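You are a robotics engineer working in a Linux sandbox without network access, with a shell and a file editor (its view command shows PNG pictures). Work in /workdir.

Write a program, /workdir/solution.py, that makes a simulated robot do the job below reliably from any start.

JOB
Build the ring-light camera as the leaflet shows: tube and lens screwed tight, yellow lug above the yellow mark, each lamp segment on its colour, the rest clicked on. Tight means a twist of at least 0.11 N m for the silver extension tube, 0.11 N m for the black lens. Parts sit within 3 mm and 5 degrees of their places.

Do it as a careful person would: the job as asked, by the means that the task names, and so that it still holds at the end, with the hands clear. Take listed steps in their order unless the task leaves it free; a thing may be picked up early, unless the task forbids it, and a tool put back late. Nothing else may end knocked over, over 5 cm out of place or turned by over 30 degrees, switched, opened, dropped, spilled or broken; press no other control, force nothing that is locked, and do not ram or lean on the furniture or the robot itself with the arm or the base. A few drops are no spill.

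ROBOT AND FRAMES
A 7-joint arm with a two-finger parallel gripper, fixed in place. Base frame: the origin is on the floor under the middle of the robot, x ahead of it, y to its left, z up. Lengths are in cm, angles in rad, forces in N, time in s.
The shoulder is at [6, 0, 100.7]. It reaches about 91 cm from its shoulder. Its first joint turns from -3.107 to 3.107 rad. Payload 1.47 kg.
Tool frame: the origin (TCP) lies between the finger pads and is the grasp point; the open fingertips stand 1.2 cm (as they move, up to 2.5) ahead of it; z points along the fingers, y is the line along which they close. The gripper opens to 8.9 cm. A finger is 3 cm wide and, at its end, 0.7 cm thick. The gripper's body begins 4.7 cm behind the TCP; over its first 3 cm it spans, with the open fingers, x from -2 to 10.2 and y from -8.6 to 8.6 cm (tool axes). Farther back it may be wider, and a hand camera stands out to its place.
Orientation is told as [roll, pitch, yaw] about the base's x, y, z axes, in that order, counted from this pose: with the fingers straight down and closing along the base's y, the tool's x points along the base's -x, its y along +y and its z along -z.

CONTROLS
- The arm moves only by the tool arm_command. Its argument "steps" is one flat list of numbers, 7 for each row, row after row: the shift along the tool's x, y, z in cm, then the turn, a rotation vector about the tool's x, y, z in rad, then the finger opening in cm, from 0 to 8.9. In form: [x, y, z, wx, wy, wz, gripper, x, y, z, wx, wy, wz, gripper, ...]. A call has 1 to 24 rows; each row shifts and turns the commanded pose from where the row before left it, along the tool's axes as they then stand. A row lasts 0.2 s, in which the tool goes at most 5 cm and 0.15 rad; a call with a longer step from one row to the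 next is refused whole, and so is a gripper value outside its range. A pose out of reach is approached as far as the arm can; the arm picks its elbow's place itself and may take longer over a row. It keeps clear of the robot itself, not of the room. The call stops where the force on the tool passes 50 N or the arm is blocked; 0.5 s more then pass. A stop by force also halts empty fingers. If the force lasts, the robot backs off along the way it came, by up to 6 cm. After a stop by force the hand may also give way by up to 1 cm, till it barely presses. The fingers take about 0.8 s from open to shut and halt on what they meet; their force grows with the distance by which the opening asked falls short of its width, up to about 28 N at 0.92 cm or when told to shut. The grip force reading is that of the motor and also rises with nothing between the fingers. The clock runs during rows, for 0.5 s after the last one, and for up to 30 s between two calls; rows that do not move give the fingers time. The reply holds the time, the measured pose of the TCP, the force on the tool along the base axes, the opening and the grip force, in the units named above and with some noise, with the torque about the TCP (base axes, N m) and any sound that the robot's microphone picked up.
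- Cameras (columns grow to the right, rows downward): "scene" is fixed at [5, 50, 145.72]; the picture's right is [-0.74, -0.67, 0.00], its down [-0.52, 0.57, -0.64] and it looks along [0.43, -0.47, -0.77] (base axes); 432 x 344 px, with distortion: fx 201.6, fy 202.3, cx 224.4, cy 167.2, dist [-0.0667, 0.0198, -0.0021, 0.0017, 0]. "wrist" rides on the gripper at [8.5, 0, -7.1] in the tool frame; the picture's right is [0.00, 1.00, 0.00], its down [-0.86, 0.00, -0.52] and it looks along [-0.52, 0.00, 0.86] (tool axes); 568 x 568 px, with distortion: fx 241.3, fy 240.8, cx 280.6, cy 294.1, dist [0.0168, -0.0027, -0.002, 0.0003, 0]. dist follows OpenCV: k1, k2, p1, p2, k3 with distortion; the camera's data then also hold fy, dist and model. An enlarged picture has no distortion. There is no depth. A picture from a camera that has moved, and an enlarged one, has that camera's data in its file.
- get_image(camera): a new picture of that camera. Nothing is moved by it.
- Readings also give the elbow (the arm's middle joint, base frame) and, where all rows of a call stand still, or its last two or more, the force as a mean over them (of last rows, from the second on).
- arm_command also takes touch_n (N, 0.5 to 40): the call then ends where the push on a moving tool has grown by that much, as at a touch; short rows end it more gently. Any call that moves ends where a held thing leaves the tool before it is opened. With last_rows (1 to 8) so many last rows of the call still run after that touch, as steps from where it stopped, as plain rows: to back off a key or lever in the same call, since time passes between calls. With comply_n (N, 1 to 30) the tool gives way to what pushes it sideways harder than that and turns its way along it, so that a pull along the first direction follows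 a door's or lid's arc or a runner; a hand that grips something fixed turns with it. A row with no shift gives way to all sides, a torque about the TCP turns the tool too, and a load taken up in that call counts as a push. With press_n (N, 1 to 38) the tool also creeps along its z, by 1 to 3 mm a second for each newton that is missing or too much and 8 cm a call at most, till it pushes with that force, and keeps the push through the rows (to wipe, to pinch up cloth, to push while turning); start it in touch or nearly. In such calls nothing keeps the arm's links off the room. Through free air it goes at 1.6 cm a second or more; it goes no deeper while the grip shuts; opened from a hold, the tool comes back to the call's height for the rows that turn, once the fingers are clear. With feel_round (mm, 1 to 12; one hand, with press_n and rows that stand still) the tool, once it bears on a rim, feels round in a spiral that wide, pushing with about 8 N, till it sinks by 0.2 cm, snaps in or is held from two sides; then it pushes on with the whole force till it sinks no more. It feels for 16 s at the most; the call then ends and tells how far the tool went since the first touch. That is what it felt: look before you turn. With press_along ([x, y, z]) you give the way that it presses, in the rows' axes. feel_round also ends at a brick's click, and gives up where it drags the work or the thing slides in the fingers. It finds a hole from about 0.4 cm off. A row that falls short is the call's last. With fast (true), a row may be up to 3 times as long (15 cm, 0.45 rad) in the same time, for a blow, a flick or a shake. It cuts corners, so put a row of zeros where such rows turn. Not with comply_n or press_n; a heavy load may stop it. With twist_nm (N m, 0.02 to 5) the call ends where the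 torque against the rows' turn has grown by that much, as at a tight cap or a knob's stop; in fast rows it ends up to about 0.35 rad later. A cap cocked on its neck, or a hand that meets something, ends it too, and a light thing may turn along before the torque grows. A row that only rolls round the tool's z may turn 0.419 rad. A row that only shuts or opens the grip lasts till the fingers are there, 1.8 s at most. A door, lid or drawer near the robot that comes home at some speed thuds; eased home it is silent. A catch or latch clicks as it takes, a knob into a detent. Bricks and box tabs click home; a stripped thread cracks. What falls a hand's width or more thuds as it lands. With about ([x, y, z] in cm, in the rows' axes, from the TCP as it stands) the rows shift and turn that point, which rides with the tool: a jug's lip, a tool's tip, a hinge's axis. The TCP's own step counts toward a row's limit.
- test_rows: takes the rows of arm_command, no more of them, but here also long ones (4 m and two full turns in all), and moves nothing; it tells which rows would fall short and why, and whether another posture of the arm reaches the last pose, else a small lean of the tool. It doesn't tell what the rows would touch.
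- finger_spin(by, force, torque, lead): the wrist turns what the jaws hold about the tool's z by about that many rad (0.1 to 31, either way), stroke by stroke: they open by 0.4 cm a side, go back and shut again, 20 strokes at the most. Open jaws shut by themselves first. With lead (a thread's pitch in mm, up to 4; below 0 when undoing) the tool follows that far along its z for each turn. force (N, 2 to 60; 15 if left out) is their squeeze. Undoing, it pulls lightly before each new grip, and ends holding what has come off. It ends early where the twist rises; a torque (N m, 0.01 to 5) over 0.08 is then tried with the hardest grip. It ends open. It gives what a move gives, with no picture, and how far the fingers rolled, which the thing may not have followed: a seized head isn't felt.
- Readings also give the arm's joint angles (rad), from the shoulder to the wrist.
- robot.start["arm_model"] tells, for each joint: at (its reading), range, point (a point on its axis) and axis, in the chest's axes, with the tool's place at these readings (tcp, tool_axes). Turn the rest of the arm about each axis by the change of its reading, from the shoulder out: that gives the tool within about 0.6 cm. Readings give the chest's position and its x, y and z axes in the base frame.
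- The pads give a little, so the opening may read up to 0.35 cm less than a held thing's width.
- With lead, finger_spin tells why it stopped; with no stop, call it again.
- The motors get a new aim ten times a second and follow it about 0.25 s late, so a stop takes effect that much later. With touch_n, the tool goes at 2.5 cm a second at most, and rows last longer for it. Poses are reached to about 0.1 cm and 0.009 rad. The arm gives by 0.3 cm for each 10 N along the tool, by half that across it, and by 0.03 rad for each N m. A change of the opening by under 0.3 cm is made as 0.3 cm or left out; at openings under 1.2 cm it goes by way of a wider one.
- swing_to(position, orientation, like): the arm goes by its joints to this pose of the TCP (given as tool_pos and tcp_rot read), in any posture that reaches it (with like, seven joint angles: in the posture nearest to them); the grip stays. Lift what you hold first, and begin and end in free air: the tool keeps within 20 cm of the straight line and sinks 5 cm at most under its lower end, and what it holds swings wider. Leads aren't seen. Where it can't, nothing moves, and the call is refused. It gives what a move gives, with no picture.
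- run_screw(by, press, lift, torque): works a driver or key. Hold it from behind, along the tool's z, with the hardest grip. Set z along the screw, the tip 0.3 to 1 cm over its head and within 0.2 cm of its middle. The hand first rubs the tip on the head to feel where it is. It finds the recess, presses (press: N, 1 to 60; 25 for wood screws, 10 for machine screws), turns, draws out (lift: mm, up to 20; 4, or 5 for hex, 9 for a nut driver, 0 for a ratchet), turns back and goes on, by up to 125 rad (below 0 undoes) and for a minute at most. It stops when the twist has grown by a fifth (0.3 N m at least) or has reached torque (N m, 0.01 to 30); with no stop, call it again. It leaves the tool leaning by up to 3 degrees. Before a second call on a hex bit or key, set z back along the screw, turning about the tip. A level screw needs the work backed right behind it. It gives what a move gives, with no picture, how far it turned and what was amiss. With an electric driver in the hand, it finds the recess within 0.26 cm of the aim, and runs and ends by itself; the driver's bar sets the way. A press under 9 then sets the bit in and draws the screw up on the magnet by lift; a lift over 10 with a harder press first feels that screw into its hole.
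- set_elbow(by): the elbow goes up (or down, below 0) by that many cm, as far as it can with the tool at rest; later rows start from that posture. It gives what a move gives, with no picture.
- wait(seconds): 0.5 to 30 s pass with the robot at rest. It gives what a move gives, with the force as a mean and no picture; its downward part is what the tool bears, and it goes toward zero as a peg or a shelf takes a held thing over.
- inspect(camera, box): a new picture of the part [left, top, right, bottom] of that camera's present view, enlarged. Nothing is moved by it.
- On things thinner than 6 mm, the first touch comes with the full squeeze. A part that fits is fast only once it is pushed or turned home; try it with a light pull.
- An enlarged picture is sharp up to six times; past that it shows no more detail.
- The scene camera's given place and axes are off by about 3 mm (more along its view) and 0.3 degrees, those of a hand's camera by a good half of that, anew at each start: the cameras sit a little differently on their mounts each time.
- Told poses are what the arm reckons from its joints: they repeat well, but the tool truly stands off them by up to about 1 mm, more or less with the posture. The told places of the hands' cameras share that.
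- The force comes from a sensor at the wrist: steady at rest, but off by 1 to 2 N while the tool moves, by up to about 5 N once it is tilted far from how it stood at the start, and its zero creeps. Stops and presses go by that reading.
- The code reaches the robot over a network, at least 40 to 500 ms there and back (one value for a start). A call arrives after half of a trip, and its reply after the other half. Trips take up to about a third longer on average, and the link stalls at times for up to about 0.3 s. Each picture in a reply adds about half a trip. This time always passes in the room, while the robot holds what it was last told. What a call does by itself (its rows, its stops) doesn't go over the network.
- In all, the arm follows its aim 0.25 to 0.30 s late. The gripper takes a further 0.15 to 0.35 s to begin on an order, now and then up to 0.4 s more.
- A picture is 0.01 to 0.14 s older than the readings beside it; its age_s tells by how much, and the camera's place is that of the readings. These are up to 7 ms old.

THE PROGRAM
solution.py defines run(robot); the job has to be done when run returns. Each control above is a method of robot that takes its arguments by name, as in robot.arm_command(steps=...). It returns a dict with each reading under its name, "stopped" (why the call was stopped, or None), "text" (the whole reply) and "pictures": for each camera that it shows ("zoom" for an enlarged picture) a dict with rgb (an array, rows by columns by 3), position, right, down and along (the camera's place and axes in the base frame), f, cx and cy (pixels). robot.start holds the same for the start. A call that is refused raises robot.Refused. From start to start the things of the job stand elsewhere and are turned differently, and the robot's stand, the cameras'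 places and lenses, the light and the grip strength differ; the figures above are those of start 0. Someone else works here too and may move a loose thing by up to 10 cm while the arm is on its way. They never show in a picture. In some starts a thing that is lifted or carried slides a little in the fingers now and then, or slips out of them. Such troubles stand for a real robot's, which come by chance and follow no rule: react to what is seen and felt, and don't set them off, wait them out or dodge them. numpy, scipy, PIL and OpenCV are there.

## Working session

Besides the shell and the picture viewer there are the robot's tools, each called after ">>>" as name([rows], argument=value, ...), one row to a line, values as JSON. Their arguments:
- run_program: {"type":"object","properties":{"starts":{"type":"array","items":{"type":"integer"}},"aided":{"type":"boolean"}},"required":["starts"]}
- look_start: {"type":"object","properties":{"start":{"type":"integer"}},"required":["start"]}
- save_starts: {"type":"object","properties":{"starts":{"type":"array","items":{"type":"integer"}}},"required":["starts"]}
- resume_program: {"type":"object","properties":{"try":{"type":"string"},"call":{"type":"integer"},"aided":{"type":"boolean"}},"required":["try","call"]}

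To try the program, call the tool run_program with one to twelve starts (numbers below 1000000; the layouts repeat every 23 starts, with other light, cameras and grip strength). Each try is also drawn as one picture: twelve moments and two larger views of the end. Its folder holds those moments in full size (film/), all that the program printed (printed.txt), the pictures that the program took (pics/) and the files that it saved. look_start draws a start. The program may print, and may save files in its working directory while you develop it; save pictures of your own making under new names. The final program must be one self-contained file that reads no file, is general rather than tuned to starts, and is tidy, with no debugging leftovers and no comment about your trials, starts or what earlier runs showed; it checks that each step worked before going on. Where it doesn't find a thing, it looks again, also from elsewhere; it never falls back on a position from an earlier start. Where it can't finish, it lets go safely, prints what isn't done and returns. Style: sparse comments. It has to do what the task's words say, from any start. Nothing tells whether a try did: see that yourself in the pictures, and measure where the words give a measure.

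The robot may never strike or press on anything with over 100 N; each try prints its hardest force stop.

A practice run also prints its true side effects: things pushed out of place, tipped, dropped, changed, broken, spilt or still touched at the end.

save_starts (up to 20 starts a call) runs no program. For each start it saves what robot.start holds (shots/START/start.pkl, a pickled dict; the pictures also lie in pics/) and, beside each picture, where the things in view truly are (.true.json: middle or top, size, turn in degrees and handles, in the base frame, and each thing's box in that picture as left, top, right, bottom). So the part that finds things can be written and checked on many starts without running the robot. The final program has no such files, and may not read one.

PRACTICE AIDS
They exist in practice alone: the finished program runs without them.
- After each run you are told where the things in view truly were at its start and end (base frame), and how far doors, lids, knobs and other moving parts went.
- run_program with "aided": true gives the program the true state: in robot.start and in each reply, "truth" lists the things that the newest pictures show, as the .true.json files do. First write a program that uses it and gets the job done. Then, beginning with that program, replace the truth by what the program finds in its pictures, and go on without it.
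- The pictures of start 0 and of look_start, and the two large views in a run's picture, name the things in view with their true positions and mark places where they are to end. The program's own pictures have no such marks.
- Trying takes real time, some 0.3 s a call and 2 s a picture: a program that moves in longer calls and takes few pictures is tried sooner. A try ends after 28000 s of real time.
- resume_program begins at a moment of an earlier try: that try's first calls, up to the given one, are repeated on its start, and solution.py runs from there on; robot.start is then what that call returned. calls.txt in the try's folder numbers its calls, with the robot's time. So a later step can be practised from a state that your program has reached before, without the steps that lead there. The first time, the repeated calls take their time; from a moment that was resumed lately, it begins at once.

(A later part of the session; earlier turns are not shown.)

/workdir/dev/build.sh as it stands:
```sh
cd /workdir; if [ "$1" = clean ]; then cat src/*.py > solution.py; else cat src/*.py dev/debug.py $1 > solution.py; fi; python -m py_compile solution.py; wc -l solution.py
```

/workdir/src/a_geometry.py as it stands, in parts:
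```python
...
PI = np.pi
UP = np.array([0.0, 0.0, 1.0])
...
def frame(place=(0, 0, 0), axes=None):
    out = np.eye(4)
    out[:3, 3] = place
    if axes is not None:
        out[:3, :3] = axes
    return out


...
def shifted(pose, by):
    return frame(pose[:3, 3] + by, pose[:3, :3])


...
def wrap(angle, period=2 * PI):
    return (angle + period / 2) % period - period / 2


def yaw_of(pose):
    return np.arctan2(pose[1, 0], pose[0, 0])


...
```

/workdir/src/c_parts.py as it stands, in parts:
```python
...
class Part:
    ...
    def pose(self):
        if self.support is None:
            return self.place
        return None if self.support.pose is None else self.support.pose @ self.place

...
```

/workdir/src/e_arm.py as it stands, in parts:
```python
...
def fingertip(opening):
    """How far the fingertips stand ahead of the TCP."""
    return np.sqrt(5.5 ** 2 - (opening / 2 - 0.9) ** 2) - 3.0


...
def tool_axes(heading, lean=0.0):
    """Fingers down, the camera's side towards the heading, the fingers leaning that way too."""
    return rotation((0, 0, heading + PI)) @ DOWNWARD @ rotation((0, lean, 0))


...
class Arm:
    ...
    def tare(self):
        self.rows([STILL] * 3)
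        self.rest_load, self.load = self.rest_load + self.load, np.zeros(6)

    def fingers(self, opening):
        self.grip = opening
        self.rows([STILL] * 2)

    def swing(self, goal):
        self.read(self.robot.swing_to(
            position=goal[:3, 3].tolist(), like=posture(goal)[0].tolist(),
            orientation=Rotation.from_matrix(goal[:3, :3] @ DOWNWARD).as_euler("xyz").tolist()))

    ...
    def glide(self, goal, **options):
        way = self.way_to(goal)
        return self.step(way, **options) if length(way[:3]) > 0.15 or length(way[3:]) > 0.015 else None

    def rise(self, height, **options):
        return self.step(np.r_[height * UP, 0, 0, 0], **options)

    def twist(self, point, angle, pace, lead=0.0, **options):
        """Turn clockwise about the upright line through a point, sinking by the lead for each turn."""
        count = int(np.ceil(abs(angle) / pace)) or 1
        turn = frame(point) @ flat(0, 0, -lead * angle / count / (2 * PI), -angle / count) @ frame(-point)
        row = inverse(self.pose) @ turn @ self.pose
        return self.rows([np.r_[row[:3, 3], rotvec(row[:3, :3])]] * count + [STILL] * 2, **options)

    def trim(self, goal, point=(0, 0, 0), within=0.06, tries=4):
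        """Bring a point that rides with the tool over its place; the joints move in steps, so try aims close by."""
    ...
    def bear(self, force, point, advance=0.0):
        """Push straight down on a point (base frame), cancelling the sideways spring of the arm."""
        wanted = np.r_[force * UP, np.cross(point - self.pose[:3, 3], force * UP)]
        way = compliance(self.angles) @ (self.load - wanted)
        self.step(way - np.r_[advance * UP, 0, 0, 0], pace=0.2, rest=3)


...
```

>>> run_program(starts=[46,47,48,49,52,53,55,57])

```text
start 46: the program ran to its end; ended at 1234 s after 785 calls; force stops 0; side effects: none; picture: runs/025_start46/film.png
truly, at the start (base frame, cm): camera base middle [56.8, 19.3, 75.4], turned -35.0 degrees; ring housing middle [80.1, 7.4, 74.6], turned -48.0 degrees; white lamp segment middle [46.9, 10.8, 74.5], turned -107.0 degrees; blue lamp segment middle [63.9, -4.2, 74.5], turned -7.0 degrees; red lamp segment middle [80.0, -11.5, 74.5], turned -140.0 degrees; green lamp segment middle [73.9, -2.3, 74.5], turned 41.0 degrees; blue camera middle [29.5, 33.2, 76.2], turned 69.0 degrees; silver extension tube middle [24.4, 50.7, 75.2], turned 24.0 degrees; black lens middle [37.8, 29.9, 76.3], turned 2.0 degrees; brass-rimmed filter middle [31.6, 25.7, 74.6], turned -41.0 degrees; pillar middle [43.9, 37.6, 80.9], turned -45.0 degrees; pillar middle [47.4, 34.0, 80.9], turned -45.0 degrees; white diffuser ring middle [52.4, 52.9, 74.8], turned 88.0 degrees
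truly, at the end (base frame, cm): camera base middle [56.8, 19.3, 75.4], turned -35.0 degrees; ring housing middle [80.1, 7.4, 74.6], turned -48.0 degrees; white lamp segment middle [46.9, 10.8, 74.5], turned -107.0 degrees; blue lamp segment middle [63.9, -4.2, 74.5], turned -7.0 degrees; red lamp segment middle [80.0, -11.5, 74.5], turned -140.0 degrees; green lamp segment middle [73.9, -2.3, 74.5], turned 41.0 degrees; blue camera middle [56.8, 19.3, 78.0], turned 54.0 degrees; silver extension tube middle [56.8, 19.3, 81.0], turned -13.0 degrees; black lens middle [56.8, 19.3, 84.1], turned 27.0 degrees; brass-rimmed filter middle [31.6, 25.7, 74.6], turned -41.0 degrees; pillar middle [43.9, 37.6, 80.9], turned -45.0 degrees; pillar middle [47.4, 34.0, 80.9], turned -45.0 degrees; white diffuser ring middle [52.4, 52.9, 74.8], turned 88.0 degrees
286 fitting the lens: no click was heard
382 fitting the lens: no click was heard
491 fitting the lens: no click was heard
588 fitting the lens: no click was heard
682 fitting the lens: no click was heard
780 fitting the lens: no click was heard
782 Not finished: fitting the lens failed again and again.
calls 785 t 1233.5

start 47: the program ran to its end; ended at 915 s after 566 calls; force stops 0; side effects: none; picture: runs/025_start47/film.png
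truly, at the start (base frame, cm): camera base middle [26.2, 32.1, 75.4], turned -148.0 degrees; ring housing middle [83.7, 7.0, 74.6], turned 163.0 degrees; white lamp segment middle [52.9, -5.4, 74.5], turned 147.0 degrees; blue lamp segment middle [46.1, 17.9, 74.5], turned -134.0 degrees; red lamp segment middle [43.2, 9.3, 74.5], turned -137.0 degrees; green lamp segment middle [62.7, 0.7, 74.5], turned 56.0 degrees; blue camera middle [56.5, 20.8, 76.2], turned -88.0 degrees; silver extension tube middle [50.0, 11.2, 75.2], turned 97.0 degrees; black lens middle [17.2, 42.2, 76.3], turned -41.0 degrees; brass-rimmed filter middle [37.1, 17.1, 74.6], turned -154.0 degrees; pillar middle [43.9, 37.6, 80.9], turned -45.0 degrees; pillar middle [47.4, 34.0, 80.9], turned -45.0 degrees; white diffuser ring middle [34.9, 55.3, 74.8], turned -49.0 degrees
truly, at the end (base frame, cm): camera base middle [26.1, 32.1, 75.4], turned -148.0 degrees; ring housing middle [26.1, 32.1, 87.2], turned -148.0 degrees; blue camera middle [26.1, 32.1, 78.0], turned -59.0 degrees; silver extension tube middle [26.1, 32.1, 81.0], turned -171.0 degrees; brass-rimmed filter middle [26.1, 32.1, 86.4], turned -124.0 degrees; pillar middle [19.5, 28.0, 81.9], turned -29.0 degrees; pillar middle [32.8, 36.2, 81.9], turned 31.0 degrees; white diffuser ring middle [26.1, 32.1, 87.8], turned -48.0 degrees
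563 The ring-light camera is built.
calls 566 t 914.7

start 48: the program ran to its end; ended at 1314 s after 877 calls; force stops 0; side effects: none; picture: runs/025_start48/film.png
truly, at the start (base frame, cm): camera base middle [57.1, 35.8, 75.4], turned 38.0 degrees; ring housing middle [80.8, 14.5, 74.6], turned -43.0 degrees; white lamp segment middle [44.7, 23.0, 74.5], turned 37.0 degrees; blue lamp segment middle [58.8, 12.2, 74.5], turned 71.0 degrees; red lamp segment middle [70.0, 30.8, 74.5], turned 175.0 degrees; green lamp segment middle [69.3, 3.0, 74.5], turned 153.0 degrees; blue camera middle [20.8, 52.8, 76.2], turned 78.0 degrees; silver extension tube middle [39.0, 37.7, 75.2], turned 1.0 degrees; black lens middle [27.0, 74.1, 76.3], turned 23.0 degrees; brass-rimmed filter middle [54.6, 53.5, 74.6], turned 111.0 degrees; pillar middle [43.9, 51.7, 80.9], turned -45.0 degrees; pillar middle [47.4, 48.2, 80.9], turned -45.0 degrees; white diffuser ring middle [34.0, 59.9, 74.8], turned -24.0 degrees
truly, at the end (base frame, cm): camera base middle [57.1, 35.8, 75.4], turned 38.0 degrees; ring housing middle [80.8, 14.5, 74.6], turned -43.0 degrees; white lamp segment middle [44.7, 23.0, 74.5], turned 37.0 degrees; blue lamp segment middle [58.8, 12.2, 74.5], turned 71.0 degrees; red lamp segment middle [70.0, 30.8, 74.5], turned 175.0 degrees; green lamp segment middle [69.3, 3.0, 74.5], turned 153.0 degrees; blue camera middle [57.1, 35.8, 78.0], turned 38.0 degrees; silver extension tube middle [57.1, 35.8, 81.0], turned 9.0 degrees; black lens middle [27.0, 74.1, 76.3], turned 23.0 degrees; brass-rimmed filter middle [54.6, 53.5, 74.6], turned 111.0 degrees; pillar middle [43.9, 51.7, 80.9], turned -45.0 degrees; pillar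 middle [47.4, 48.2, 80.9], turned -45.0 degrees; white diffuser ring middle [34.0, 59.9, 74.8], turned -24.0 degrees
228 fitting the extension tube: no click was heard
317 fitting the extension tube: no click was heard
410 fitting the extension tube: no click was heard
655 fitting the extension tube: no click was heard
750 fitting the extension tube: no click was heard
872 fitting the extension tube: no click was heard
874 Not finished: fitting the extension tube failed again and again.
calls 877 t 1314.4

start 49: the program ran to its end; ended at 1293 s after 1093 calls; force stops 0; side effects: rc camera is still touched; rc tube is still touched; picture: runs/025_start49/film.png
truly, at the start (base frame, cm): camera base middle [52.3, 4.2, 75.4], turned -83.0 degrees; ring housing middle [50.7, -15.4, 74.6], turned 174.0 degrees; white lamp segment middle [43.9, -28.2, 74.5], turned -93.0 degrees; blue lamp segment middle [52.3, -36.7, 74.5], turned 59.0 degrees; red lamp segment middle [65.1, 5.6, 74.5], turned 160.0 degrees; green lamp segment middle [37.6, 5.2, 74.5], turned 127.0 degrees; blue camera middle [47.7, 26.7, 76.2], turned -109.0 degrees; silver extension tube middle [37.1, 15.5, 75.2], turned -114.0 degrees; black lens middle [41.2, 24.3, 76.3], turned 170.0 degrees; brass-rimmed filter middle [46.2, 45.4, 74.6], turned -59.0 degrees; pillar middle [57.6, 25.5, 80.9], turned -90.0 degrees; pillar middle [57.6, 20.5, 80.9], turned -90.0 degrees; white diffuser ring middle [59.6, 45.2, 74.8], turned 124.0 degrees
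truly, at the end (base frame, cm): camera base middle [52.4, 4.2, 75.4], turned -83.0 degrees; ring housing middle [50.7, -15.4, 74.6], turned 174.0 degrees; white lamp segment middle [43.9, -28.2, 74.5], turned -93.0 degrees; blue lamp segment middle [52.3, -36.7, 74.5], turned 59.0 degrees; red lamp segment middle [65.1, 5.6, 74.5], turned 160.0 degrees; green lamp segment middle [37.6, 5.2, 74.5], turned 127.0 degrees; blue camera middle [43.9, 3.8, 102.1], turned 134.0 degrees; silver extension tube middle [44.1, 3.8, 105.1], turned -99.0 degrees; black lens middle [41.2, 24.3, 76.3], turned 170.0 degrees; brass-rimmed filter middle [46.2, 45.4, 74.6], turned -59.0 degrees; pillar middle [57.6, 25.5, 80.9], turned -90.0 degrees; pillar middle [57.6, 20.5, 80.9], turned -90.0 degrees; white diffuser ring middle [59.6, 45.2, 74.8], turned 124.0 degrees; leaflet middle [82.0, 1.3, 87.3], turned -98.0 degrees
201 fitting the extension tube: no click was heard
401 fitting the extension tube: it doesn't go into its seat
589 fitting the extension tube: it doesn't go into its seat
781 fitting the extension tube: it doesn't go into its seat
975 fitting the extension tube: it doesn't go into its seat
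1090 fitting the extension tube: the base is not where it was
1091 Not finished: fitting the extension tube failed again and again.
calls 1093 t 1292.5

start 52: the program ran to its end; ended at 1231 s after 1022 calls; force stops 0; side effects: rc tube is still touched; picture: runs/025_start52/film.png
truly, at the start (base frame, cm): camera base middle [59.6, 27.7, 75.4], turned -97.0 degrees; ring housing middle [88.3, 14.5, 74.6], turned -158.0 degrees; white lamp segment middle [65.6, -3.8, 74.5], turned -53.0 degrees; blue lamp segment middle [48.6, 14.3, 74.5], turned -20.0 degrees; red lamp segment middle [82.5, -6.2, 74.5], turned -93.0 degrees; green lamp segment middle [66.4, 10.1, 74.5], turned -123.0 degrees; blue camera middle [33.2, 44.6, 76.2], turned 122.0 degrees; silver extension tube middle [33.7, 71.4, 75.2], turned 5.0 degrees; black lens middle [30.1, 30.2, 76.3], turned -70.0 degrees; brass-rimmed filter middle [24.2, 53.2, 74.6], turned -141.0 degrees; pillar middle [43.9, 44.6, 80.9], turned -45.0 degrees; pillar middle [47.4, 41.1, 80.9], turned -45.0 degrees; white diffuser ring middle [36.9, 57.3, 74.8], turned 134.0 degrees
truly, at the end (base frame, cm): camera base middle [59.6, 27.7, 75.4], turned -97.0 degrees; ring housing middle [88.3, 14.5, 74.6], turned -158.0 degrees; white lamp segment middle [65.6, -3.8, 74.5], turned -53.0 degrees; blue lamp segment middle [48.6, 14.3, 74.5], turned -20.0 degrees; red lamp segment middle [82.5, -6.2, 74.5], turned -93.0 degrees; green lamp segment middle [66.4, 10.1, 74.5], turned -123.0 degrees; blue camera middle [40.8, 18.1, 102.1], turned 37.0 degrees; silver extension tube middle [39.9, 17.7, 104.9], turned -77.0 degrees; black lens middle [30.1, 30.2, 76.3], turned -70.0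 degrees; brass-rimmed filter middle [24.2, 53.2, 74.6], turned -141.0 degrees; pillar middle [43.9, 44.6, 80.9], turned -45.0 degrees; pillar middle [47.4, 41.1, 80.9], turned -45.0 degrees; white diffuser ring middle [36.9, 57.3, 74.8], turned 134.0 degrees
36 fitting the camera: the camera is not where it was
95 fitting the extension tube: the extension tube is not where it was
255 fitting the extension tube: no click was heard
455 fitting the extension tube: it doesn't go into its seat
643 fitting the extension tube: it doesn't go into its seat
831 fitting the extension tube: it doesn't go into its seat
1019 fitting the extension tube: it doesn't go into its seat
1020 Not finished: fitting the extension tube failed again and again.
calls 1022 t 1231.3

start 53: the program ran to its end; ended at 1553 s after 1226 calls; force stops 0; side effects: rc camera is still touched; rc tube is still touched; picture: runs/025_start53/film.png
truly, at the start (base frame, cm): camera base middle [70.5, 33.4, 75.4], turned -46.0 degrees; ring housing middle [85.5, 14.9, 74.6], turned -47.0 degrees; white lamp segment middle [53.2, 26.7, 74.5], turned 84.0 degrees; blue lamp segment middle [71.9, 12.1, 74.5], turned 73.0 degrees; red lamp segment middle [76.7, -2.0, 74.5], turned -57.0 degrees; green lamp segment middle [63.3, 8.5, 74.5], turned 93.0 degrees; blue camera middle [58.7, 19.6, 76.2], turned -177.0 degrees; silver extension tube middle [37.3, 31.6, 75.2], turned -93.0 degrees; black lens middle [29.6, 43.2, 76.3], turned 149.0 degrees; brass-rimmed filter middle [28.5, 62.3, 74.6], turned -35.0 degrees; pillar middle [54.5, 48.2, 80.9], turned -45.0 degrees; pillar middle [58.0, 44.6, 80.9], turned -45.0 degrees; white diffuser ring middle [47.1, 39.0, 74.8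], turned -42.0 degrees
truly, at the end (base frame, cm): camera base middle [63.7, 28.9, 75.4], turned -46.0 degrees; ring housing middle [85.5, 14.9, 74.6], turned -47.0 degrees; white lamp segment middle [48.0, 25.1, 74.5], turned -39.0 degrees; blue lamp segment middle [71.9, 12.1, 74.5], turned 73.0 degrees; red lamp segment middle [76.7, -2.0, 74.5], turned -57.0 degrees; green lamp segment middle [63.3, 8.5, 74.5], turned 93.0 degrees; blue camera middle [41.0, 17.8, 102.3], turned 165.0 degrees; silver extension tube middle [40.2, 17.4, 105.1], turned 163.0 degrees; black lens middle [29.6, 43.2, 76.3], turned 149.0 degrees; brass-rimmed filter middle [28.5, 62.3, 74.6], turned -35.0 degrees; pillar middle [54.5, 48.2, 80.9], turned -45.0 degrees; pillar middle [58.0, 44.6, 80.9], turned -45.0 degrees; white diffuser ring middle [47.1, 39.0, 74.8], turned -42.0 degrees
55 drawing the base near: the white lamp segment is not where it was
302 fitting the extension tube: no click was heard
469 fitting the extension tube: no click was heard
669 fitting the extension tube: it doesn't go into its seat
846 fitting the extension tube: it doesn't go into its seat
1034 fitting the extension tube: it doesn't go into its seat
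1223 fitting the extension tube: it doesn't go into its seat
1224 Not finished: fitting the extension tube failed again and again.
calls 1226 t 1552.7

start 55: the program ran to its end; ended at 1206 s after 860 calls; force stops 0; side effects: rc tube is still touched; picture: runs/025_start55/film.png
truly, at the start (base frame, cm): camera base middle [56.2, 19.9, 75.4], turned 140.0 degrees; ring housing middle [77.9, 10.1, 74.6], turned -55.0 degrees; white lamp segment middle [40.4, 30.5, 74.5], turned 145.0 degrees; blue lamp segment middle [65.5, -0.1, 74.5], turned 15.0 degrees; red lamp segment middle [59.3, 36.8, 74.5], turned 178.0 degrees; green lamp segment middle [47.6, 9.0, 74.5], turned -126.0 degrees; blue camera middle [21.7, 45.4, 76.2], turned 113.0 degrees; silver extension tube middle [31.2, 35.8, 75.2], turned -108.0 degrees; black lens middle [31.0, 26.6, 76.3], turned 133.0 degrees; brass-rimmed filter middle [34.9, 41.2, 74.6], turned 56.0 degrees; pillar middle [43.9, 44.6, 80.9], turned -45.0 degrees; pillar middle [47.4, 41.1, 80.9], turned -45.0 degrees; white diffuser ring middle [57.8, 62.2, 74.8], turned 172.0 degrees
truly, at the end (base frame, cm): camera base middle [56.2, 19.9, 75.4], turned 140.0 degrees; ring housing middle [77.9, 10.1, 74.6], turned -55.0 degrees; white lamp segment middle [40.4, 30.5, 74.5], turned 145.0 degrees; blue lamp segment middle [65.5, -0.1, 74.5], turned 15.0 degrees; red lamp segment middle [59.3, 36.8, 74.5], turned 178.0 degrees; green lamp segment middle [47.6, 9.0, 74.5], turned -126.0 degrees; blue camera middle [42.5, 14.7, 101.6], turned 23.0 degrees; silver extension tube middle [41.7, 14.4, 104.5], turned -143.0 degrees; black lens middle [31.0, 26.6, 76.3], turned 133.0 degrees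; brass-rimmed filter middle [34.9, 41.2, 74.6], turned 56.0 degrees; pillar middle [43.9, 44.6, 80.9], turned -45.0 degrees; pillar middle [47.4, 41.1, 80.9], turned -45.0 degrees; white diffuser ring middle [57.8, 62.2, 74.8], turned 172.0 degrees
210 fitting the extension tube: no click was heard
306 fitting the extension tube: no click was heard
413 fitting the extension tube: no click was heard
507 fitting the extension tube: no click was heard
657 fitting the extension tube: no click was heard
857 fitting the extension tube: it doesn't go into its seat
858 Not finished: fitting the extension tube failed again and again.
calls 860 t 1206.2

start 57: the program ran to its end; ended at 1305 s after 1036 calls; force stops 0; side effects: rc tube is still touched; picture: runs/025_start57/film.png
truly, at the start (base frame, cm): camera base middle [71.3, 26.1, 75.4], turned 72.0 degrees; ring housing middle [88.5, 13.5, 74.6], turned -44.0 degrees; white lamp segment middle [62.6, 9.2, 74.5], turned 33.0 degrees; blue lamp segment middle [68.7, -0.5, 74.5], turned 76.0 degrees; red lamp segment middle [85.6, -2.4, 74.5], turned 171.0 degrees; green lamp segment middle [75.7, 6.1, 74.5], turned 106.0 degrees; blue camera middle [64.9, 42.0, 76.2], turned -162.0 degrees; silver extension tube middle [45.6, 43.9, 75.2], turned 133.0 degrees; black lens middle [56.0, 18.9, 76.3], turned -61.0 degrees; brass-rimmed filter middle [22.1, 44.5, 74.6], turned -93.0 degrees; pillar middle [54.5, 41.1, 80.9], turned -45.0 degrees; pillar middle [58.0, 37.6, 80.9], turned -45.0 degrees; white diffuser ring middle [37.7, 53.8, 74.8], turned 147.0 degrees
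truly, at the end (base frame, cm): camera base middle [67.0, 19.4, 75.4], turned 73.0 degrees; ring housing middle [88.5, 13.5, 74.6], turned -44.0 degrees; white lamp segment middle [59.8, 3.9, 74.5], turned 34.0 degrees; blue lamp segment middle [68.7, -0.5, 74.5], turned 76.0 degrees; red lamp segment middle [85.6, -2.4, 74.5], turned 171.0 degrees; green lamp segment middle [75.7, 6.1, 74.5], turned 106.0 degrees; blue camera middle [43.5, 12.0, 101.8], turned 51.0 degrees; silver extension tube middle [42.6, 11.7, 104.6], turned 94.0 degrees; black lens middle [56.0, 18.9, 76.3], turned -61.0 degrees; brass-rimmed filter middle [22.1, 44.5, 74.6], turned -93.0 degrees; pillar middle [54.5, 41.1, 80.9], turned -45.0 degrees; pillar middle [58.0, 37.6, 80.9], turned -45.0 degrees; white diffuser ring middle [37.7, 53.8, 74.8], turned 147.0 degrees
277 fitting the extension tube: no click was heard
475 fitting the extension tube: it doesn't go into its seat
663 fitting the extension tube: it doesn't go into its seat
852 fitting the extension tube: it doesn't go into its seat
1029 fitting the extension tube: it doesn't go into its seat
1033 fitting the extension tube: the base is not where it was
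1034 Not finished: fitting the extension tube failed again and again.
calls 1036 t 1304.6
```

```bash
cd /workdir; for s in 46 47 48 49 52 53 55 57; do echo "== $s"; grep -m5 -E "HEARD|PRINT .*tight" runs/025_start$s/log.txt | cut -c1-150; done; awk '$1>=34 && $1<=150' runs/025_start48/log.txt | grep -v -E "trim|travel|look" | cut -c1-135 | sed 's/  */ /g'
```

```text
== 46
  67  110.9    push_home.press.bear [56.89 19.22 82.71] W [  2   0  18  -3 -10   1] op 2.38 q7 -0.60 HEARD snap 
 134  222.1    fit.screw.twist [56.76 19.3  83.1 ] W [ 1  0  0  5 -2  0] op 3.2 q7 1.62 HEARD pop STOP stopped in row 11: the torque grew by the amoun
 143  233.6    fit.screw.fingers [56.78 19.34 83.14] W [ 0  0  0  1 -1 -1] op 4.32 q7 1.81 HEARD snap 
 143  233.6 PRINT extension tube: tightened to 0.27 N m
 180  275.8    offer.sink.rise [56.8  19.27 86.31] W [-1  0  1  1 -1  1] op 3.89 q7 -0.07 HEARD pop STOP stopped in row 6: the force on the tool chang
== 47
  60  114.5    push_home.press.bear [26.08 32.11 82.76] W [ 1  1 18  8  3  0] op 2.4 q7 0.46 HEARD snap 
 146  263.1 PRINT extension tube: tightened to 0.41 N m
 224  409.6 PRINT lens: tightened to 0.27 N m
 268  472.6    push_home.press.bear [26.16 32.2  89.45] W [ 0  1 18 -3  0 -2] op 3.48 q7 -0.07 HEARD snap 
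 303  525.2    fit.press.bear [32.81 36.18 85.43] W [ 1  2 17  3 10  1] op 1.6 q7 -0.12 HEARD snap 
== 48
  92  141.5    push_home.press.bear [57.17 35.79 82.72] W [ 1  1 18 -4  1  1] op 2.38 q7 -0.05 HEARD snap 
 127  193.4    fit.screw.twist [57.   35.82 83.39] W [  2   1   3   2 -10   1] op 3.2 q7 2.11 HEARD pop 
 172  273.0 PRINT extension tube: tightened to 0.28 N m
 262  418.0 PRINT extension tube: tightened to 0.35 N m
 353  561.6 PRINT extension tube: tightened to 0.42 N m
== 49
  65  112.8    push_home.press.bear [52.44  4.41 82.74] W [ 1  2 18  6 -4 -1] op 2.36 q7 -0.03 HEARD snap 
 111  179.7    fit.screw.twist [52.58  4.27 83.34] W [-1 -1  2 -8 -2  2] op 3.28 q7 -0.07 HEARD pop 
 145  237.6 PRINT extension tube: tightened to 0.24 N m
== 52
  83  129.2    push_home.press.bear [59.53 27.75 82.75] W [ 1  0 18  1 -3 -2] op 2.4 q7 0.60 HEARD snap 
 165  259.7    fit.screw.twist [59.56 28.05 83.43] W [  2  -1   2  -4 -13  -1] op 3.25 q7 2.13 HEARD pop 
 199  316.0 PRINT extension tube: tightened to 0.39 N m
== 53
 149  246.5    push_home.press.bear [63.66 28.84 82.72] W [ 2  1 18  4 -5  0] op 2.39 q7 -0.29 HEARD snap 
 196  307.0    fit.screw.twist [63.53 28.88 83.33] W [  4  -1   2  -1 -22   1] op 3.2 q7 2.12 HEARD pop 
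 246  389.8 PRINT extension tube: tightened to 0.44 N m
 412  614.4 PRINT extension tube: tightened to 0.47 N m
== 55
  71  117.7    push_home.press.bear [56.16 20.04 82.72] W [ 1  0 17  0 -5  3] op 2.35 q7 -0.48 HEARD snap 
 115  174.3    fit.screw.twist [56.1  20.16 83.28] W [  4  -1   1  -3 -23   2] op 3.19 q7 2.15 HEARD pop 
 154  245.8 PRINT extension tube: tightened to 0.45 N m
 250  389.5 PRINT extension tube: tightened to 0.50 N m
 359  548.5 PRINT extension tube: tightened to 0.35 N m
== 57
 130  210.9    push_home.press.bear [67.02 19.46 82.72] W [ 0  0 19 -1 -8  0] op 2.35 q7 0.61 HEARD snap 
 193  302.6    fit.screw.twist [67.07 19.78 83.34] W [  2  -2   2  -4 -17   2] op 3.21 q7 2.12 HEARD pop 
 223  356.7 PRINT extension tube: tightened to 0.47 N m
 35 70.1 fetch.grasp.fingers [20.7 52.83 84.49] W [ 0 0 0 -2 7 0] op 5.5 q7 -0.05 
 37 71.0 FIT measure CAMERA [20.8 52.82 74.07] -12.0 d [ 0.03 -0.01 0.07] [-0. 0. -0.1] q 0.98 0.1s
 38 73.1 fetch.grasp.glide [20.85 52.81 81.54] W [ 0 0 0 -3 7 0] op 5.5 q7 -0.04 
 39 75.5 fetch.grasp.glide [20.81 52.87 78. ] W [ 0 0 0 -6 7 0] op 5.5 q7 -0.05 
 40 77.6 fetch.grasp.fingers [20.85 52.86 78.01] W [ 1 0 0 -3 4 0] op 4.02 q7 -0.05 
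 41 79.0 fit.fetch.rise [20.78 52.83 80.45] W [ 0 0 -1 -2 8 -1] op 4.02 q7 -0.05 
 46 83.9 FIT measure BASE [57.08 35.84 73.95] 38.0 d [ 0.04 0.01 -0.05] [ 0. -0. -0.] q 0.87 0.1s
 48 85.0 FIT measure_hold CAMERA [57.07 35.82 78.59] -52.6 d [-0.03 0. 0.03] [ 0.1 -0.2 0.7] q 0.91 0.1s
 49 86.9 fit.offer.glide [57.13 35.8 80.84] W [ 0 0 0 -3 7 0] op 4.02 q7 -0.05 
 59 95.9 fit.offer.tare [57.19 35.87 80.95] W [ 3 0 2 -8 -8 -8] op 4.02 q7 -0.06 
 60 97.4 offer.sink.rise [57.18 35.87 80.95] W [-2 0 -2 1 7 5] op 4.02 q7 -0.05 STOP stopped in row 4: the force on the tool
 61 99.3 offer.sink.bear [57.2 35.87 80.95] W [ 1 0 1 4 -7 -8] op 4.02 q7 -0.06 
 62 100.6 offer.sink.rise [57.19 35.87 80.95] W [-2 0 -2 4 9 6] op 4.02 q7 -0.05 STOP stopped in row 3: the force on the tool
 63 102.7 offer.sink.bear [57.19 35.86 80.94] W [-1 0 5 0 7 4] op 4.02 q7 -0.05 
 64 104.3 offer.sink.bear [57.2 35.86 80.95] W [ 1 1 0 7 -7 -4] op 4.02 q7 -0.06 
 64 104.3 ## sink camera False over rest 1.08
 65 105.8 fit.offer.rise [56.95 35.82 82.4 ] W [-3 0 -3 4 13 8] op 4.02 q7 -0.06 
 67 106.7 FIT measure BASE [57.07 35.82 73.93] 38.0 d [-0.02 -0. -0.02] [ 0. -0. -0.] q 0.84 0.2s
 69 107.9 FIT measure_hold CAMERA [56.75 35.77 77.44] -51.7 d [-0.09 0. 1. ] [ 0.2 -0. 0. ] q 0.90 2.0s
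 70 110.9 fit.offer.glide [57.23 35.93 81.85] W [-3 0 -3 6 13 8] op 4.02 q7 -0.05 
 77 117.4 fit.offer.tare [57.21 35.9 81.82] W [-3 0 -3 5 13 8] op 4.02 q7 -0.06 
 78 119.0 offer.sink.rise [57.24 35.88 81.49] W [ 0 0 0 -3 -3 -1] op 4.02 q7 -0.06 STOP stopped in row 5: the force on the tool
 79 120.7 offer.sink.bear [57.2 35.85 81.36] W [ 2 2 0 9 -7 -6] op 4.02 q7 -0.05 
 80 122.0 offer.sink.rise [57.22 35.82 81.3 ] W [ 1 1 0 1 -3 -2] op 4.02 q7 -0.05 STOP stopped in row 3: the force on the tool
 81 123.8 offer.sink.bear [57.2 35.87 80.96] W [ 2 3 2 9 -12 -7] op 4.02 q7 -0.05 
 82 125.3 offer.sink.rise [57.18 35.85 80.97] W [ 2 2 1 5 -10 -6] op 4.02 q7 -0.05 STOP stopped in row 4: the force on th
 82 125.3 ## sink camera True over rest 0.12
 83 126.9 fit.release.fingers [57.08 35.71 80.97] W [1 1 1 1 0 0] op 5.23 q7 -0.05 
 84 128.2 fit.withdraw.rise [57.03 35.7 82.98] W [ 0 0 1 -2 0 0] op 5.23 q7 -0.04 
 85 129.2 fit.withdraw.glide [57. 35.73 84.92] W [ 0 0 1 -2 -1 0] op 5.23 q7 -0.04 
 86 130.7 fit.push_home.fingers [57. 35.73 84.93] W [ 0 0 1 -2 -1 0] op 2.3 q7 -0.04 
 87 131.6 fit.push_home.glide [57.16 35.77 83.62] W [ 0 0 1 -6 1 0] op 2.3 q7 -0.05 
 88 132.9 fit.push_home.tare [57.13 35.8 83.63] W [ 0 0 1 -2 1 0] op 2.3 q7 -0.05 
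 89 135.2 fit.push_home.rise [57.16 35.84 82.86] W [ 0 0 1 0 -2 0] op 2.3 q7 -0.05 STOP stopped in row 9: the force on the to
 90 137.1 push_home.press.bear [57.13 35.83 82.84] W [ 1 0 6 3 -4 1] op 2.3 q7 -0.05 
 91 139.1 push_home.press.bear [57.15 35.83 82.82] W [ 0 0 14 -2 0 0] op 2.38 q7 -0.05 
 92 141.5 push_home.press.bear [57.17 35.79 82.72] W [ 1 1 18 -4 1 1] op 2.38 q7 -0.05 HEARD snap 
 93 144.4 push_home.press.bear [57.13 35.8 82.74] W [ 1 0 3 4 -2 -1] op 2.26 q7 -0.04 
 94 145.4 fit.push_home.rise [57.04 35.73 84.7 ] W [ 0 0 0 1 -2 -1] op 2.26 q7 -0.04 
 96 146.2 FIT check CAMERA [57.1 35.82 75.88] -52.1 d [0.02 0.02 0.15] [-0.1 0.1 -0.2] q 0.92 0.2s
 96 146.2 PRINT camera: fitted
 99 149.7 ## glance ['white lamp segment@44.6,23.0,38', 'pillar holder@45.6,50.0,135', 'extension tube@39.0,37.8,0']
 101 154.5 fetch.grasp.fingers [38.97 37.8 82.6 ] W [ 0 0 0 6 -2 0] op 4.8 q7 0.32 
 103 155.3 FIT measure TUBE [39. 37.75 74.11] -0.0 d [ 0.04 -0.03 0.11] [ 0. 0. -0.] q 0.98 0.1s
 104 157.4 fetch.grasp.glide [38.96 37.77 79.64] W [ 0 0 0 5 -1 0] op 4.8 q7 0.32 
 105 159.3 fetch.grasp.glide [39.03 37.68 77.35] W [0 0 0 4 0 0] op 4.8 q7 0.33 
 107 161.7 fetch.grasp.fingers [38.92 37.76 77.36] W [ 0 0 0 6 -2 0] op 3.28 q7 0.32 
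 108 163.1 fit.fetch.rise [38.96 37.75 79.86] W [ 0 0 0 3 -2 0] op 3.28 q7 0.33 
 112 167.0 FIT measure BASE [57.08 35.81 73.94] 38.0 d [-0. -0.02 0.01] [ 0. -0. 0.] q 0.88 0.1s
 114 168.2 FIT measure_hold TUBE [57.09 35.94 82.21] 8.1 d [ 0.06 -0.08 -0.05] [ 0.3 0.1 -0. ] q 0.87 0.1s
 115 169.8 fit.offer.glide [56.96 35.72 83.82] W [0 0 0 3 4 0] op 3.28 q7 -0.05 
 118 172.8 fit.offer.tare [56.98 35.7 83.77] W [ 0 0 0 4 -2 0] op 3.28 q7 -0.05 
 119 174.5 offer.sink.rise [57.02 35.73 83.39] W [ 1 0 0 -1 -1 -1] op 3.28 q7 -0.05 STOP stopped in row 5: the force on the tool
 119 174.5 ## sink extension tube True over rest 0.15
 120 175.9 fit.release.fingers [57.02 35.73 83.39] W [ 0 0 0 2 2 -1] op 4.49 q7 -0.05 
 121 178.4 fit.screw.twist [57.11 35.8 83.41] W [ 0 0 0 1 -1 -1] op 4.49 q7 -2.38 
 122 179.6 fit.screw.tare [57.12 35.8 83.42] W [ 0 0 0 2 1 -1] op 4.49 q7 -2.38 
 123 181.1 fit.screw.fingers [57.11 35.8 83.42] W [ 0 0 0 0 -1 0] op 3.39 q7 -2.38 
 124 182.6 fit.screw.fingers [57.12 35.76 83.43] W [ 0 0 0 -1 0 0] op 3.28 q7 -2.38 
 125 184.2 fit.screw.bear [57.12 35.75 83.43] W [ 0 0 3 -1 1 -1] op 3.28 q7 -2.38 
 126 189.1 fit.screw.twist [57.11 35.76 83.37] W [ 3 1 3 11 -2 1] op 3.28 q7 -0.09 
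 127 193.4 fit.screw.twist [57. 35.82 83.39] W [ 2 1 3 2 -10 1] op 3.2 q7 2.11 HEARD pop 
 128 194.8 fit.screw.fingers [56.87 35.78 83.19] W [ 1 0 1 0 -1 1] op 4.25 q7 2.10 
 129 195.7 fit.screw.glide [57.02 35.79 83.19] W [0 0 0 2 2 0] op 4.25 q7 2.11 
 130 199.1 fit.screw.twist [57.09 35.9 83.22] W [ 0 0 0 -2 -1 0] op 4.25 q7 -2.22 
 134 203.0 fit.screw.tare [57.08 35.8 83.21] W [ 0 0 0 -1 -2 0] op 4.25 q7 -2.23 
 135 204.4 fit.screw.fingers [57.09 35.8 83.21] W [ 0 0 0 -3 0 0] op 3.35 q7 -2.23 
 136 205.9 fit.screw.fingers [57.09 35.8 83.22] W [ 0 0 0 -1 0 0] op 3.2 q7 -2.23 
 137 210.7 fit.screw.twist [57.09 35.76 83.19] W [ 0 0 0 -2 1 0] op 3.2 q7 0.07 
 138 214.6 fit.screw.twist [57.05 35.82 83.23] W [ 1 0 0 -8 -4 2] op 3.2 q7 2.13 
 139 216.1 fit.screw.fingers [57.04 35.84 83.23] W [ 0 0 0 -2 3 0] op 4.25 q7 2.13 
 140 219.5 fit.screw.twist [57.07 35.86 83.25] W [ 0 0 0 -2 2 0] op 4.25 q7 -2.21 
 145 224.2 fit.screw.tare [57.11 35.82 83.11] W [0 0 0 2 4 0] op 4.25 q7 -2.21 
 146 225.9 fit.screw.fingers [57.11 35.82 83.11] W [ 0 0 0 -4 -2 0] op 3.35 q7 -2.21 
 147 227.3 fit.screw.fingers [57.12 35.81 83.12] W [ 0 0 0 -4 0 -1] op 3.2 q7 -2.21 
 148 232.2 fit.screw.twist [57.01 35.74 83.1 ] W [ 2 -1 0 -7 -14 0] op 3.2 q7 0.07 
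 149 236.0 fit.screw.twist [57.1 35.98 83.09] W [ 1 0 0 -5 -4 -1] op 3.2 q7 2.13 
 150 237.5 fit.screw.fingers [57.1 35.98 83.09] W [ 0 0 0 -5 -1 0] op 4.25 q7 2.13 
```

```bash
cd /workdir && cat > dev/lg.sh <<'E'
# usage: lg.sh run start from to [exclude-regex]
awk -v a=$3 -v b=$4 '$1>=a && $1<=b' /workdir/runs/$1_start$2/log.txt | grep -v -E "${5:-trim|travel|look}" | sed 's/  */ /g; s/\[ /[/g; s/STOP stopped in row/STOP/; s/: the force on the tool.*//; s/: the torque grew.*/ tq/; s/fit\.//' | cut -d' ' -f2,4- | cut -c1-${W:-130}
E
for s in 46 48 49 52 53 55 57; do echo "== $s"; grep -E "HEARD" runs/025_start$s/log.txt | sed 's/  */ /g; s/op .*HEARD//; s/STOP.*//' | tail -n +3 | head -5; done; sh dev/lg.sh 025 48 155 186;  sh dev/lg.sh 025 48 236 252
```

```text
== 46
 143 233.6 fit.screw.fingers [56.78 19.34 83.14] W [ 0 0 0 1 -1 -1]  snap 
 180 275.8 offer.sink.rise [56.8 19.27 86.31] W [-1 0 1 1 -1 1]  pop 
 181 277.4 fit.release.fingers [56.8 19.25 86.31] W [ 0 0 1 -1 -6 0]  snap 
 189 293.6 fit.screw.twist [56.72 19.26 86.3 ] W [ 2 0 2 2 -23 3]  pop 
== 48
== 49
== 52
== 53
== 55
== 57
155 screw.fingers [57.07 35.78 83.01] W [0 0 0 -1 1 0] op 3.35 q7 -2.23 
156 screw.fingers [57.07 35.78 83.01] W [0 0 0 0 1 0] op 3.2 q7 -2.23 
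157 screw.twist [57.05 35.86 83.03] W [2 -1 0 -11 -12 -3] op 3.2 q7 0.09 
158 screw.twist [57.15 35.89 83. ] W [0 -1 0 -1 -2 -7] op 3.2 q7 1.77 STOP 12 tq
159 screw.tighten.fingers [57.14 35.9 83.01] W [0 -1 0 -2 -3 -3] op 3.2 q7 1.77 
160 screw.tighten.twist [57.14 35.89 83.01] W [0 0 0 -2 -4 6] op 3.2 q7 1.80 
161 screw.tighten.twist [57.14 35.89 83.01] W [0 0 0 -2 -2 9] op 3.2 q7 1.83 
162 screw.tighten.twist [57.14 35.89 83.01] W [0 0 0 2 2 10] op 3.2 q7 1.87 
163 screw.tighten.twist [57.14 35.89 83. ] W [0 0 0 -3 0 11] op 3.2 q7 1.90 
164 screw.tighten.twist [57.14 35.89 83. ] W [0 0 0 -1 -4 14] op 3.2 q7 1.93 
165 screw.tighten.twist [57.14 35.88 83. ] W [0 0 0 -1 0 16] op 3.2 q7 1.97 
166 screw.tighten.twist [57.15 35.87 83. ] W [0 0 0 1 -3 17] op 3.2 q7 2.00 
167 screw.tighten.twist [57.15 35.87 83. ] W [0 0 0 -2 1 19] op 3.2 q7 2.03 
168 screw.tighten.twist [57.15 35.87 83. ] W [0 0 0 0 -3 18] op 3.2 q7 2.06 
169 screw.tighten.twist [57.16 35.85 83. ] W [1 -1 0 -2 -11 19] op 3.2 q7 2.09 
170 screw.tighten.twist [57.17 35.86 83. ] W [2 -1 0 -7 -11 27] op 3.2 q7 2.13 
171 screw.tighten.bear [57.2 35.85 83. ] W [-1 0 0 5 8 5] op 3.2 q7 2.12 
172 screw.fingers [57.26 35.8 83.01] W [-1 0 0 1 1 -1] op 4.33 q7 2.13 
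172 PRINT extension tube: tightened to 0.28 N m
173 withdraw.rise [57.23 35.79 85.06] W [0 0 0 -1 1 -1] op 4.33 q7 2.13 
174 withdraw.glide [57.25 35.84 87.12] W [0 0 0 1 1 0] op 4.33 q7 2.14 
175 push_home.fingers [57.25 35.8 87.11] W [0 0 0 4 3 -1] op 2.3 q7 2.14 
176 push_home.glide [57.13 35.83 85.76] W [0 0 0 1 2 -1] op 2.3 q7 2.13 
177 push_home.tare [57.1 35.84 85.74] W [0 0 0 0 2 -1] op 2.3 q7 2.13 
178 push_home.rise [57.12 35.86 84.87] W [0 0 1 2 -4 1] op 2.3 q7 2.13 STOP 8
179 push_home.press.bear [57.08 35.82 84.85] W [0 0 6 1 -3 1] op 2.3 q7 2.13 
180 push_home.press.bear [57.1 35.85 84.82] W [-1 0 14 0 9 -1] op 2.3 q7 2.13 
181 push_home.press.bear [57.08 35.79 84.73] W [0 -1 19 -3 -4 0] op 2.38 q7 2.13 
182 push_home.press.bear [57. 35.81 84.66] W [-1 0 24 2 1 -1] op 2.22 q7 2.13 
183 push_home.press.bear [57. 35.79 84.65] W [1 1 28 1 -8 -1] op 2.22 q7 2.13 
184 push_home.press.bear [56.99 35.78 84.61] W [-1 0 33 -7 -7 0] op 2.46 q7 2.13 
185 push_home.press.bear [57.07 35.79 84.67] W [-1 -1 7 -1 5 2] op 2.3 q7 2.13 
186 push_home.rise [56.91 35.75 86.29] W [0 0 0 2 -2 1] op 2.26 q7 2.14 STOP 1: the held thing left the tool; the commanded pose i
237 FIT measure TUBE [57.16 35.89 80.15] 8.2 d [0.11 0.05 -0.1 ] [-0. 0. 0.] q 0.45 0.3s
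238 fetch.grasp.glide [57.13 35.89 85.7 ] W [0 0 0 -2 -2 0] op 4.8 q7 -0.06 
239 fetch.grasp.glide [57.17 35.9 83.41] W [0 0 0 -2 -2 0] op 4.8 q7 -0.05 
240 fetch.grasp.fingers [57.2 35.88 83.44] W [0 0 0 -1 -1 0] op 3.28 q7 -0.05 
241 fetch.rise [57.13 35.87 85.94] W [0 0 -1 -2 -2 0] op 3.28 q7 -0.05 
244 FIT measure BASE [57.04 35.83 73.92] 38.1 d [0.02 0.02 -0.08] [0. -0. -0.1] q 0.91 0.1s
246 FIT measure_hold TUBE [56.97 35.75 82.02] 8.2 d [-0.08 -0.03 0.26] [-0.2 0.1 0. ] q 0.89 0.1s
247 offer.glide [57.15 35.87 84.01] W [1 0 -2 -1 -1 1] op 3.28 q7 -0.05 
248 offer.tare [57.15 35.88 84.03] W [0 0 -2 -3 -1 1] op 3.28 q7 -0.05 
249 offer.sink.rise [57.18 35.88 83.59] W [0 0 2 1 2 0] op 3.28 q7 -0.05 STOP 7
249 ## sink extension tube True over rest 0.02
250 release.fingers [57.17 35.88 83.58] W [0 0 2 0 2 -1] op 4.49 q7 -0.05 
251 screw.glide [57.03 35.86 83.28] W [0 0 2 2 2 0] op 4.49 q7 -0.04 
252 screw.twist [57.01 35.79 83.27] W [0 0 2 2 0 -1] op 4.49 q7 -2.38 
```

```bash
cd /workdir && sh dev/lg.sh 025 48 189 198;  sh dev/lg.sh 025 48 263 274 "trim|travel|look|withdraw|fingers|glide"; echo; sh dev/lg.sh 025 46 132 146 "trim|travel|look|tighten.twist"; sh dev/lg.sh 025 46 147 150;  sh dev/lg.sh 025 46 179 190;sh dev/lg.sh 025 46 234 245 "trim|travel|look|withdraw|fingers|glide"; grep -n -E "pop|snap" runs/0{0,1}*/printed.txt | cut -c1-190 | sed 's/_start21.printed.txt//'
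```

```text
189 push_home.tare [57.07 35.82 85.65] W [0 0 0 1 0 0] op 2.26 q7 2.14 
190 push_home.rise [57.1 35.81 84.73] W [0 0 1 1 -2 1] op 2.26 q7 2.13 STOP 8
191 push_home.press.bear [57.09 35.81 84.71] W [-1 -1 7 -6 -4 1] op 2.26 q7 2.13 
192 push_home.press.bear [57.1 35.81 84.7 ] W [0 1 13 2 -2 -1] op 2.3 q7 2.13 
193 push_home.press.bear [57.05 35.81 84.69] W [0 0 20 -5 -2 1] op 2.38 q7 2.14 
194 push_home.press.bear [57.01 35.81 84.71] W [0 1 24 -1 -7 0] op 2.42 q7 2.14 
195 push_home.press.bear [57.06 35.82 84.7 ] W [-1 -1 29 -6 -1 0] op 2.46 q7 2.14 
196 push_home.press.bear [57.03 35.83 84.69] W [0 0 34 -5 -11 1] op 2.46 q7 2.14 
197 push_home.press.bear [57.06 35.84 84.74] W [0 -1 7 1 0 1] op 2.26 q7 2.15 
198 push_home.rise [56.87 35.78 86.33] W [0 0 0 -3 -4 0] op 2.26 q7 2.15 STOP 1: the held thing left the tool; the commanded pose 
268 push_home.tare [57.04 35.81 85.66] W [0 0 0 -4 -2 0] op 2.22 q7 -1.77 
269 push_home.rise [57.08 35.85 84.89] W [0 0 1 2 -3 1] op 2.22 q7 -1.77 STOP 8
270 push_home.press.bear [57.05 35.83 84.87] W [1 0 6 0 -4 3] op 2.26 q7 -1.77 
271 push_home.press.bear [57.08 35.83 84.85] W [-1 -1 14 -9 7 2] op 2.26 q7 -1.77 
272 push_home.press.bear [57.08 35.86 84.7 ] W [0 0 19 3 -5 -2] op 2.26 q7 -1.78 
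273 push_home.press.bear [57.06 35.85 84.69] W [0 0 25 -4 0 -1] op 2.38 q7 -1.78 
274 push_home.press.bear [57.09 35.86 84.68] W [0 0 29 -5 -2 1] op 2.38 q7 -1.78 

132 screw.fingers [56.8 19.29 83.08] W [0 0 0 0 2 0] op 3.24 q7 -2.29 
133 screw.twist [56.86 19.28 83.07] W [2 0 0 -5 -3 0] op 3.24 q7 0.03 
134 screw.twist [56.76 19.3 83.1 ] W [1 0 0 5 -2 0] op 3.2 q7 1.62 HEARD pop STOP 11 tq
135 screw.tighten.fingers [56.75 19.32 83.1 ] W [0 0 0 -1 3 -1] op 3.2 q7 1.63 
142 screw.tighten.bear [56.79 19.34 83.09] W [0 -1 0 -8 8 5] op 3.2 q7 1.82 
143 screw.fingers [56.78 19.34 83.14] W [0 0 0 1 -1 -1] op 4.32 q7 1.81 HEARD snap 
143 PRINT extension tube: tightened to 0.27 N m
144 withdraw.rise [56.81 19.37 85.19] W [0 0 0 1 -1 -1] op 4.32 q7 1.82 
145 withdraw.glide [56.82 19.36 87.08] W [0 0 0 2 -2 0] op 4.32 q7 1.83 
147 FIT check TUBE [56.81 19.19 79.95] -35.1 d [0.06 -0.09 0.16] [-0.3 -0.4 -0. ] q 0.82 0.1s
147 PRINT extension tube: fitted
150 ## glance ['filter@31.6,25.8,0', 'white lamp segment@47.0,10.8,-107', 'lens@37.8,30.0,-0', 'pillar holder@45.7,35.9,135']
179 offer.tare [56.82 19.32 86.77] W [0 0 -1 2 -1 0] op 3.89 q7 -0.06 
180 offer.sink.rise [56.8 19.27 86.31] W [-1 0 1 1 -1 1] op 3.89 q7 -0.07 HEARD pop STOP 6
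180 ## sink lens True over rest 0.00
181 release.fingers [56.8 19.25 86.31] W [0 0 1 -1 -6 0] op 5.18 q7 -0.07 HEARD snap 
182 screw.twist [56.79 19.3 86.31] W [0 0 1 -1 -3 0] op 5.18 q7 -2.48 
184 screw.tare [56.81 19.31 86.32] W [0 0 1 -2 1 0] op 5.18 q7 -2.48 
185 screw.fingers [56.81 19.3 86.32] W [0 0 0 2 0 -1] op 4.0 q7 -2.48 
186 screw.fingers [56.8 19.26 86.32] W [0 -1 0 -1 -1 -1] op 3.89 q7 -2.48 
187 screw.bear [56.79 19.26 86.32] W [0 -1 3 -1 3 0] op 3.89 q7 -2.48 
188 screw.twist [56.85 19.28 86.31] W [2 -1 2 -7 -7 1] op 3.89 q7 -0.09 
189 screw.twist [56.72 19.26 86.3 ] W [2 0 2 2 -23 3] op 3.89 q7 2.18 HEARD pop 
190 screw.fingers [56.59 19.3 86.14] W [1 0 1 2 2 -1] op 4.93 q7 2.17 
235 push_home.tare [56.76 19.28 89.83] W [0 0 0 -1 0 1] op 2.95 q7 1.87 
236 push_home.rise [56.82 19.34 88.98] W [0 0 0 4 2 0] op 2.95 q7 1.87 STOP 8
237 push_home.press.bear [56.77 19.29 88.94] W [-1 0 7 -2 -6 0] op 3.02 q7 1.87 
238 push_home.press.bear [56.73 19.27 88.92] W [0 0 13 -1 -8 -1] op 3.1 q7 1.87 
239 push_home.press.bear [56.73 19.27 88.9 ] W [-1 0 20 -2 -15 0] op 3.13 q7 1.86 
240 push_home.press.bear [56.73 19.28 88.89] W [0 0 24 1 -19 0] op 3.17 q7 1.87 
241 push_home.press.bear [56.68 19.27 88.85] W [-1 0 29 -4 -23 -1] op 3.2 q7 1.87 
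242 push_home.press.bear [56.66 19.26 88.83] W [-1 0 33 -4 -19 -1] op 3.24 q7 1.87 
243 push_home.press.bear [56.56 19.3 88.93] W [-2 0 6 0 4 0] op 2.99 q7 1.89 STOP 15: the held thing left the tool; the commanded 
244 push_home.rise [56.56 19.29 91.05] W [0 0 -1 4 4 -1] op 2.95 q7 1.89 
runs/007:20:back t 64.8 [52.59, 0.68, 79.79] [0.004, 0.003, 1.583] F [-1.9, 1.6, -6.2] M [0.02, 0.01, -0.01] op 4.0 27.2 ['heard: snap']
runs/007:38:turn t 102.4 [52.51, 0.75, 83.33] [0.002, 0.002, -0.412] F [0.7, 1.7, -0.1] M [0.08, 0.0, 0.02] op 3.28 28.3 ['heard: pop']
runs/009:9:bear 20 [ 0.02  0.01 -0.01] [52.6, 0.65, 79.74] [-0.005, -0.009, 1.581] W [0.5, 0.6, 18.4, -5.0, 3.0, -5.0] op 4.0 heard: snap
runs/009:16:touch [0.01 0.03 0.28] [52.58, 0.73, 83.35] [0.004, -0.005, 2.094] W [-0.5, 0.2, 1.1, -2.0, 0.0, 0.0] op 3.28 heard: pop stopped in row 6: the 
runs/009:18:spin [-0.01  0.03  0.18] [52.57, 0.68, 83.25] [-0.003, -0.018, 2.091] W [-0.2, 0.2, 0.1, -4.0, -1.0, 1.0] op 4.87 heard: snap fingers rolled: 6.283 strokes: 4
runs/009:22:spin [0.07 0.06 0.07] [52.6, 0.65, 83.13] [-0.024, -0.012, 2.576] W [-0.0, 0.1, 0.1, 4.0, 5.0, 1.0] op 3.33 heard: pop fingers rolled: 2.653 strokes: 3 stoppe
runs/010:1:start [52.63, 0.63, 83.16] [-0.024, -0.012, 2.575] W [0.2, 0.4, 0.0, 1.0, 2.0, 0.0] op 3.33 heard: snap
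runs/010:7:turn [52.58, 0.64, 83.18] [-0.029, -0.01, 2.529] W [1.9, -1.4, 1.2, -8.0, -11.0, -1.0] op 3.33 heard: pop
runs/011:40: Msock [-1. -4. -2.] [-5.7  0.7 -2.4] pop
runs/012:12:shut [-0.12, 0.04, 0.09] [0.2, 1.0, 0.3, 4.0, -4.0, -1.0] 3.28 15.7 pop 
runs/014:57:bear 16 [-0.01, 0.13, -0.06] [2, 1, 13, -1, -1, 3] snap 
runs/014:69:bear 20 [-0.02, 0.05, -0.15] [0, 1, 19, -11, 8, -1] snap 
runs/015:4:top22 [0.04, 0.02, -0.06] [1, 0, 19, 3, -10, 0] snap 
runs/015:22:['snap']
runs/019:5:top24 [-0.01, -0.03, -0.04] [1, -1, 21, -9, 0, 1] snap 
runs/019:15:['snap']
```

```bash
cd /workdir && cat > dev/x1.py <<'E'
def run(robot):
    a=Arm(robot);P=np.array([57.09,35.82,75.8]);yaw=np.radians(38)
    def s(t):_print(t,(a.pose[:3,3]-P).round(2).tolist(),'%.1f'%np.degrees(wrap(yaw_of(a.pose)-yaw,PI/2)),a.load.round(0).astype(int).tolist(),a.clicks)
    T=frame(P+(1.5+fingertip(4))*UP,tool_axes(yaw))
    a.swing(shifted(T,7*UP));a.fingers(5.5);a.glide(T,pace=.7);a.trim(T,within=.03,tries=8);a.tare();a.fingers(4.1);a.fingers(0);s('grip')
    for f in(10,20,24,0):a.bear(f,P);s(f'bear{f}')
    for d in [-.018]*3+[.018]*5+[-.018]*2:a.twist(P,d,.1);s('tw')
    for f in(-4,-8,-12,-16,0):a.bear(f,P);s(f'bear{f}')
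    for f in(10,20,24,0):a.bear(f,P);s(f'bear{f}')
    a.rise(2,pace=.3);s('up');a.glide(shifted(T,1.2*UP));a.trim(shifted(T,1.2*UP),within=.03,tries=8);a.rise(-1.5,pace=.12,touch_n=2.5);s('touch')
    for f in(10,20,24,0):a.bear(f,P);s(f'bear{f}')
E
sh dev/build.sh dev/x1.py; sed -n 172,176p runs/025_start48/calls.txt
```

```text
1359 solution.py
172 273.0 s arm_command
173 274.3 s arm_command
174 275.3 s arm_command
175 276.8 s arm_command
176 277.7 s arm_command
```

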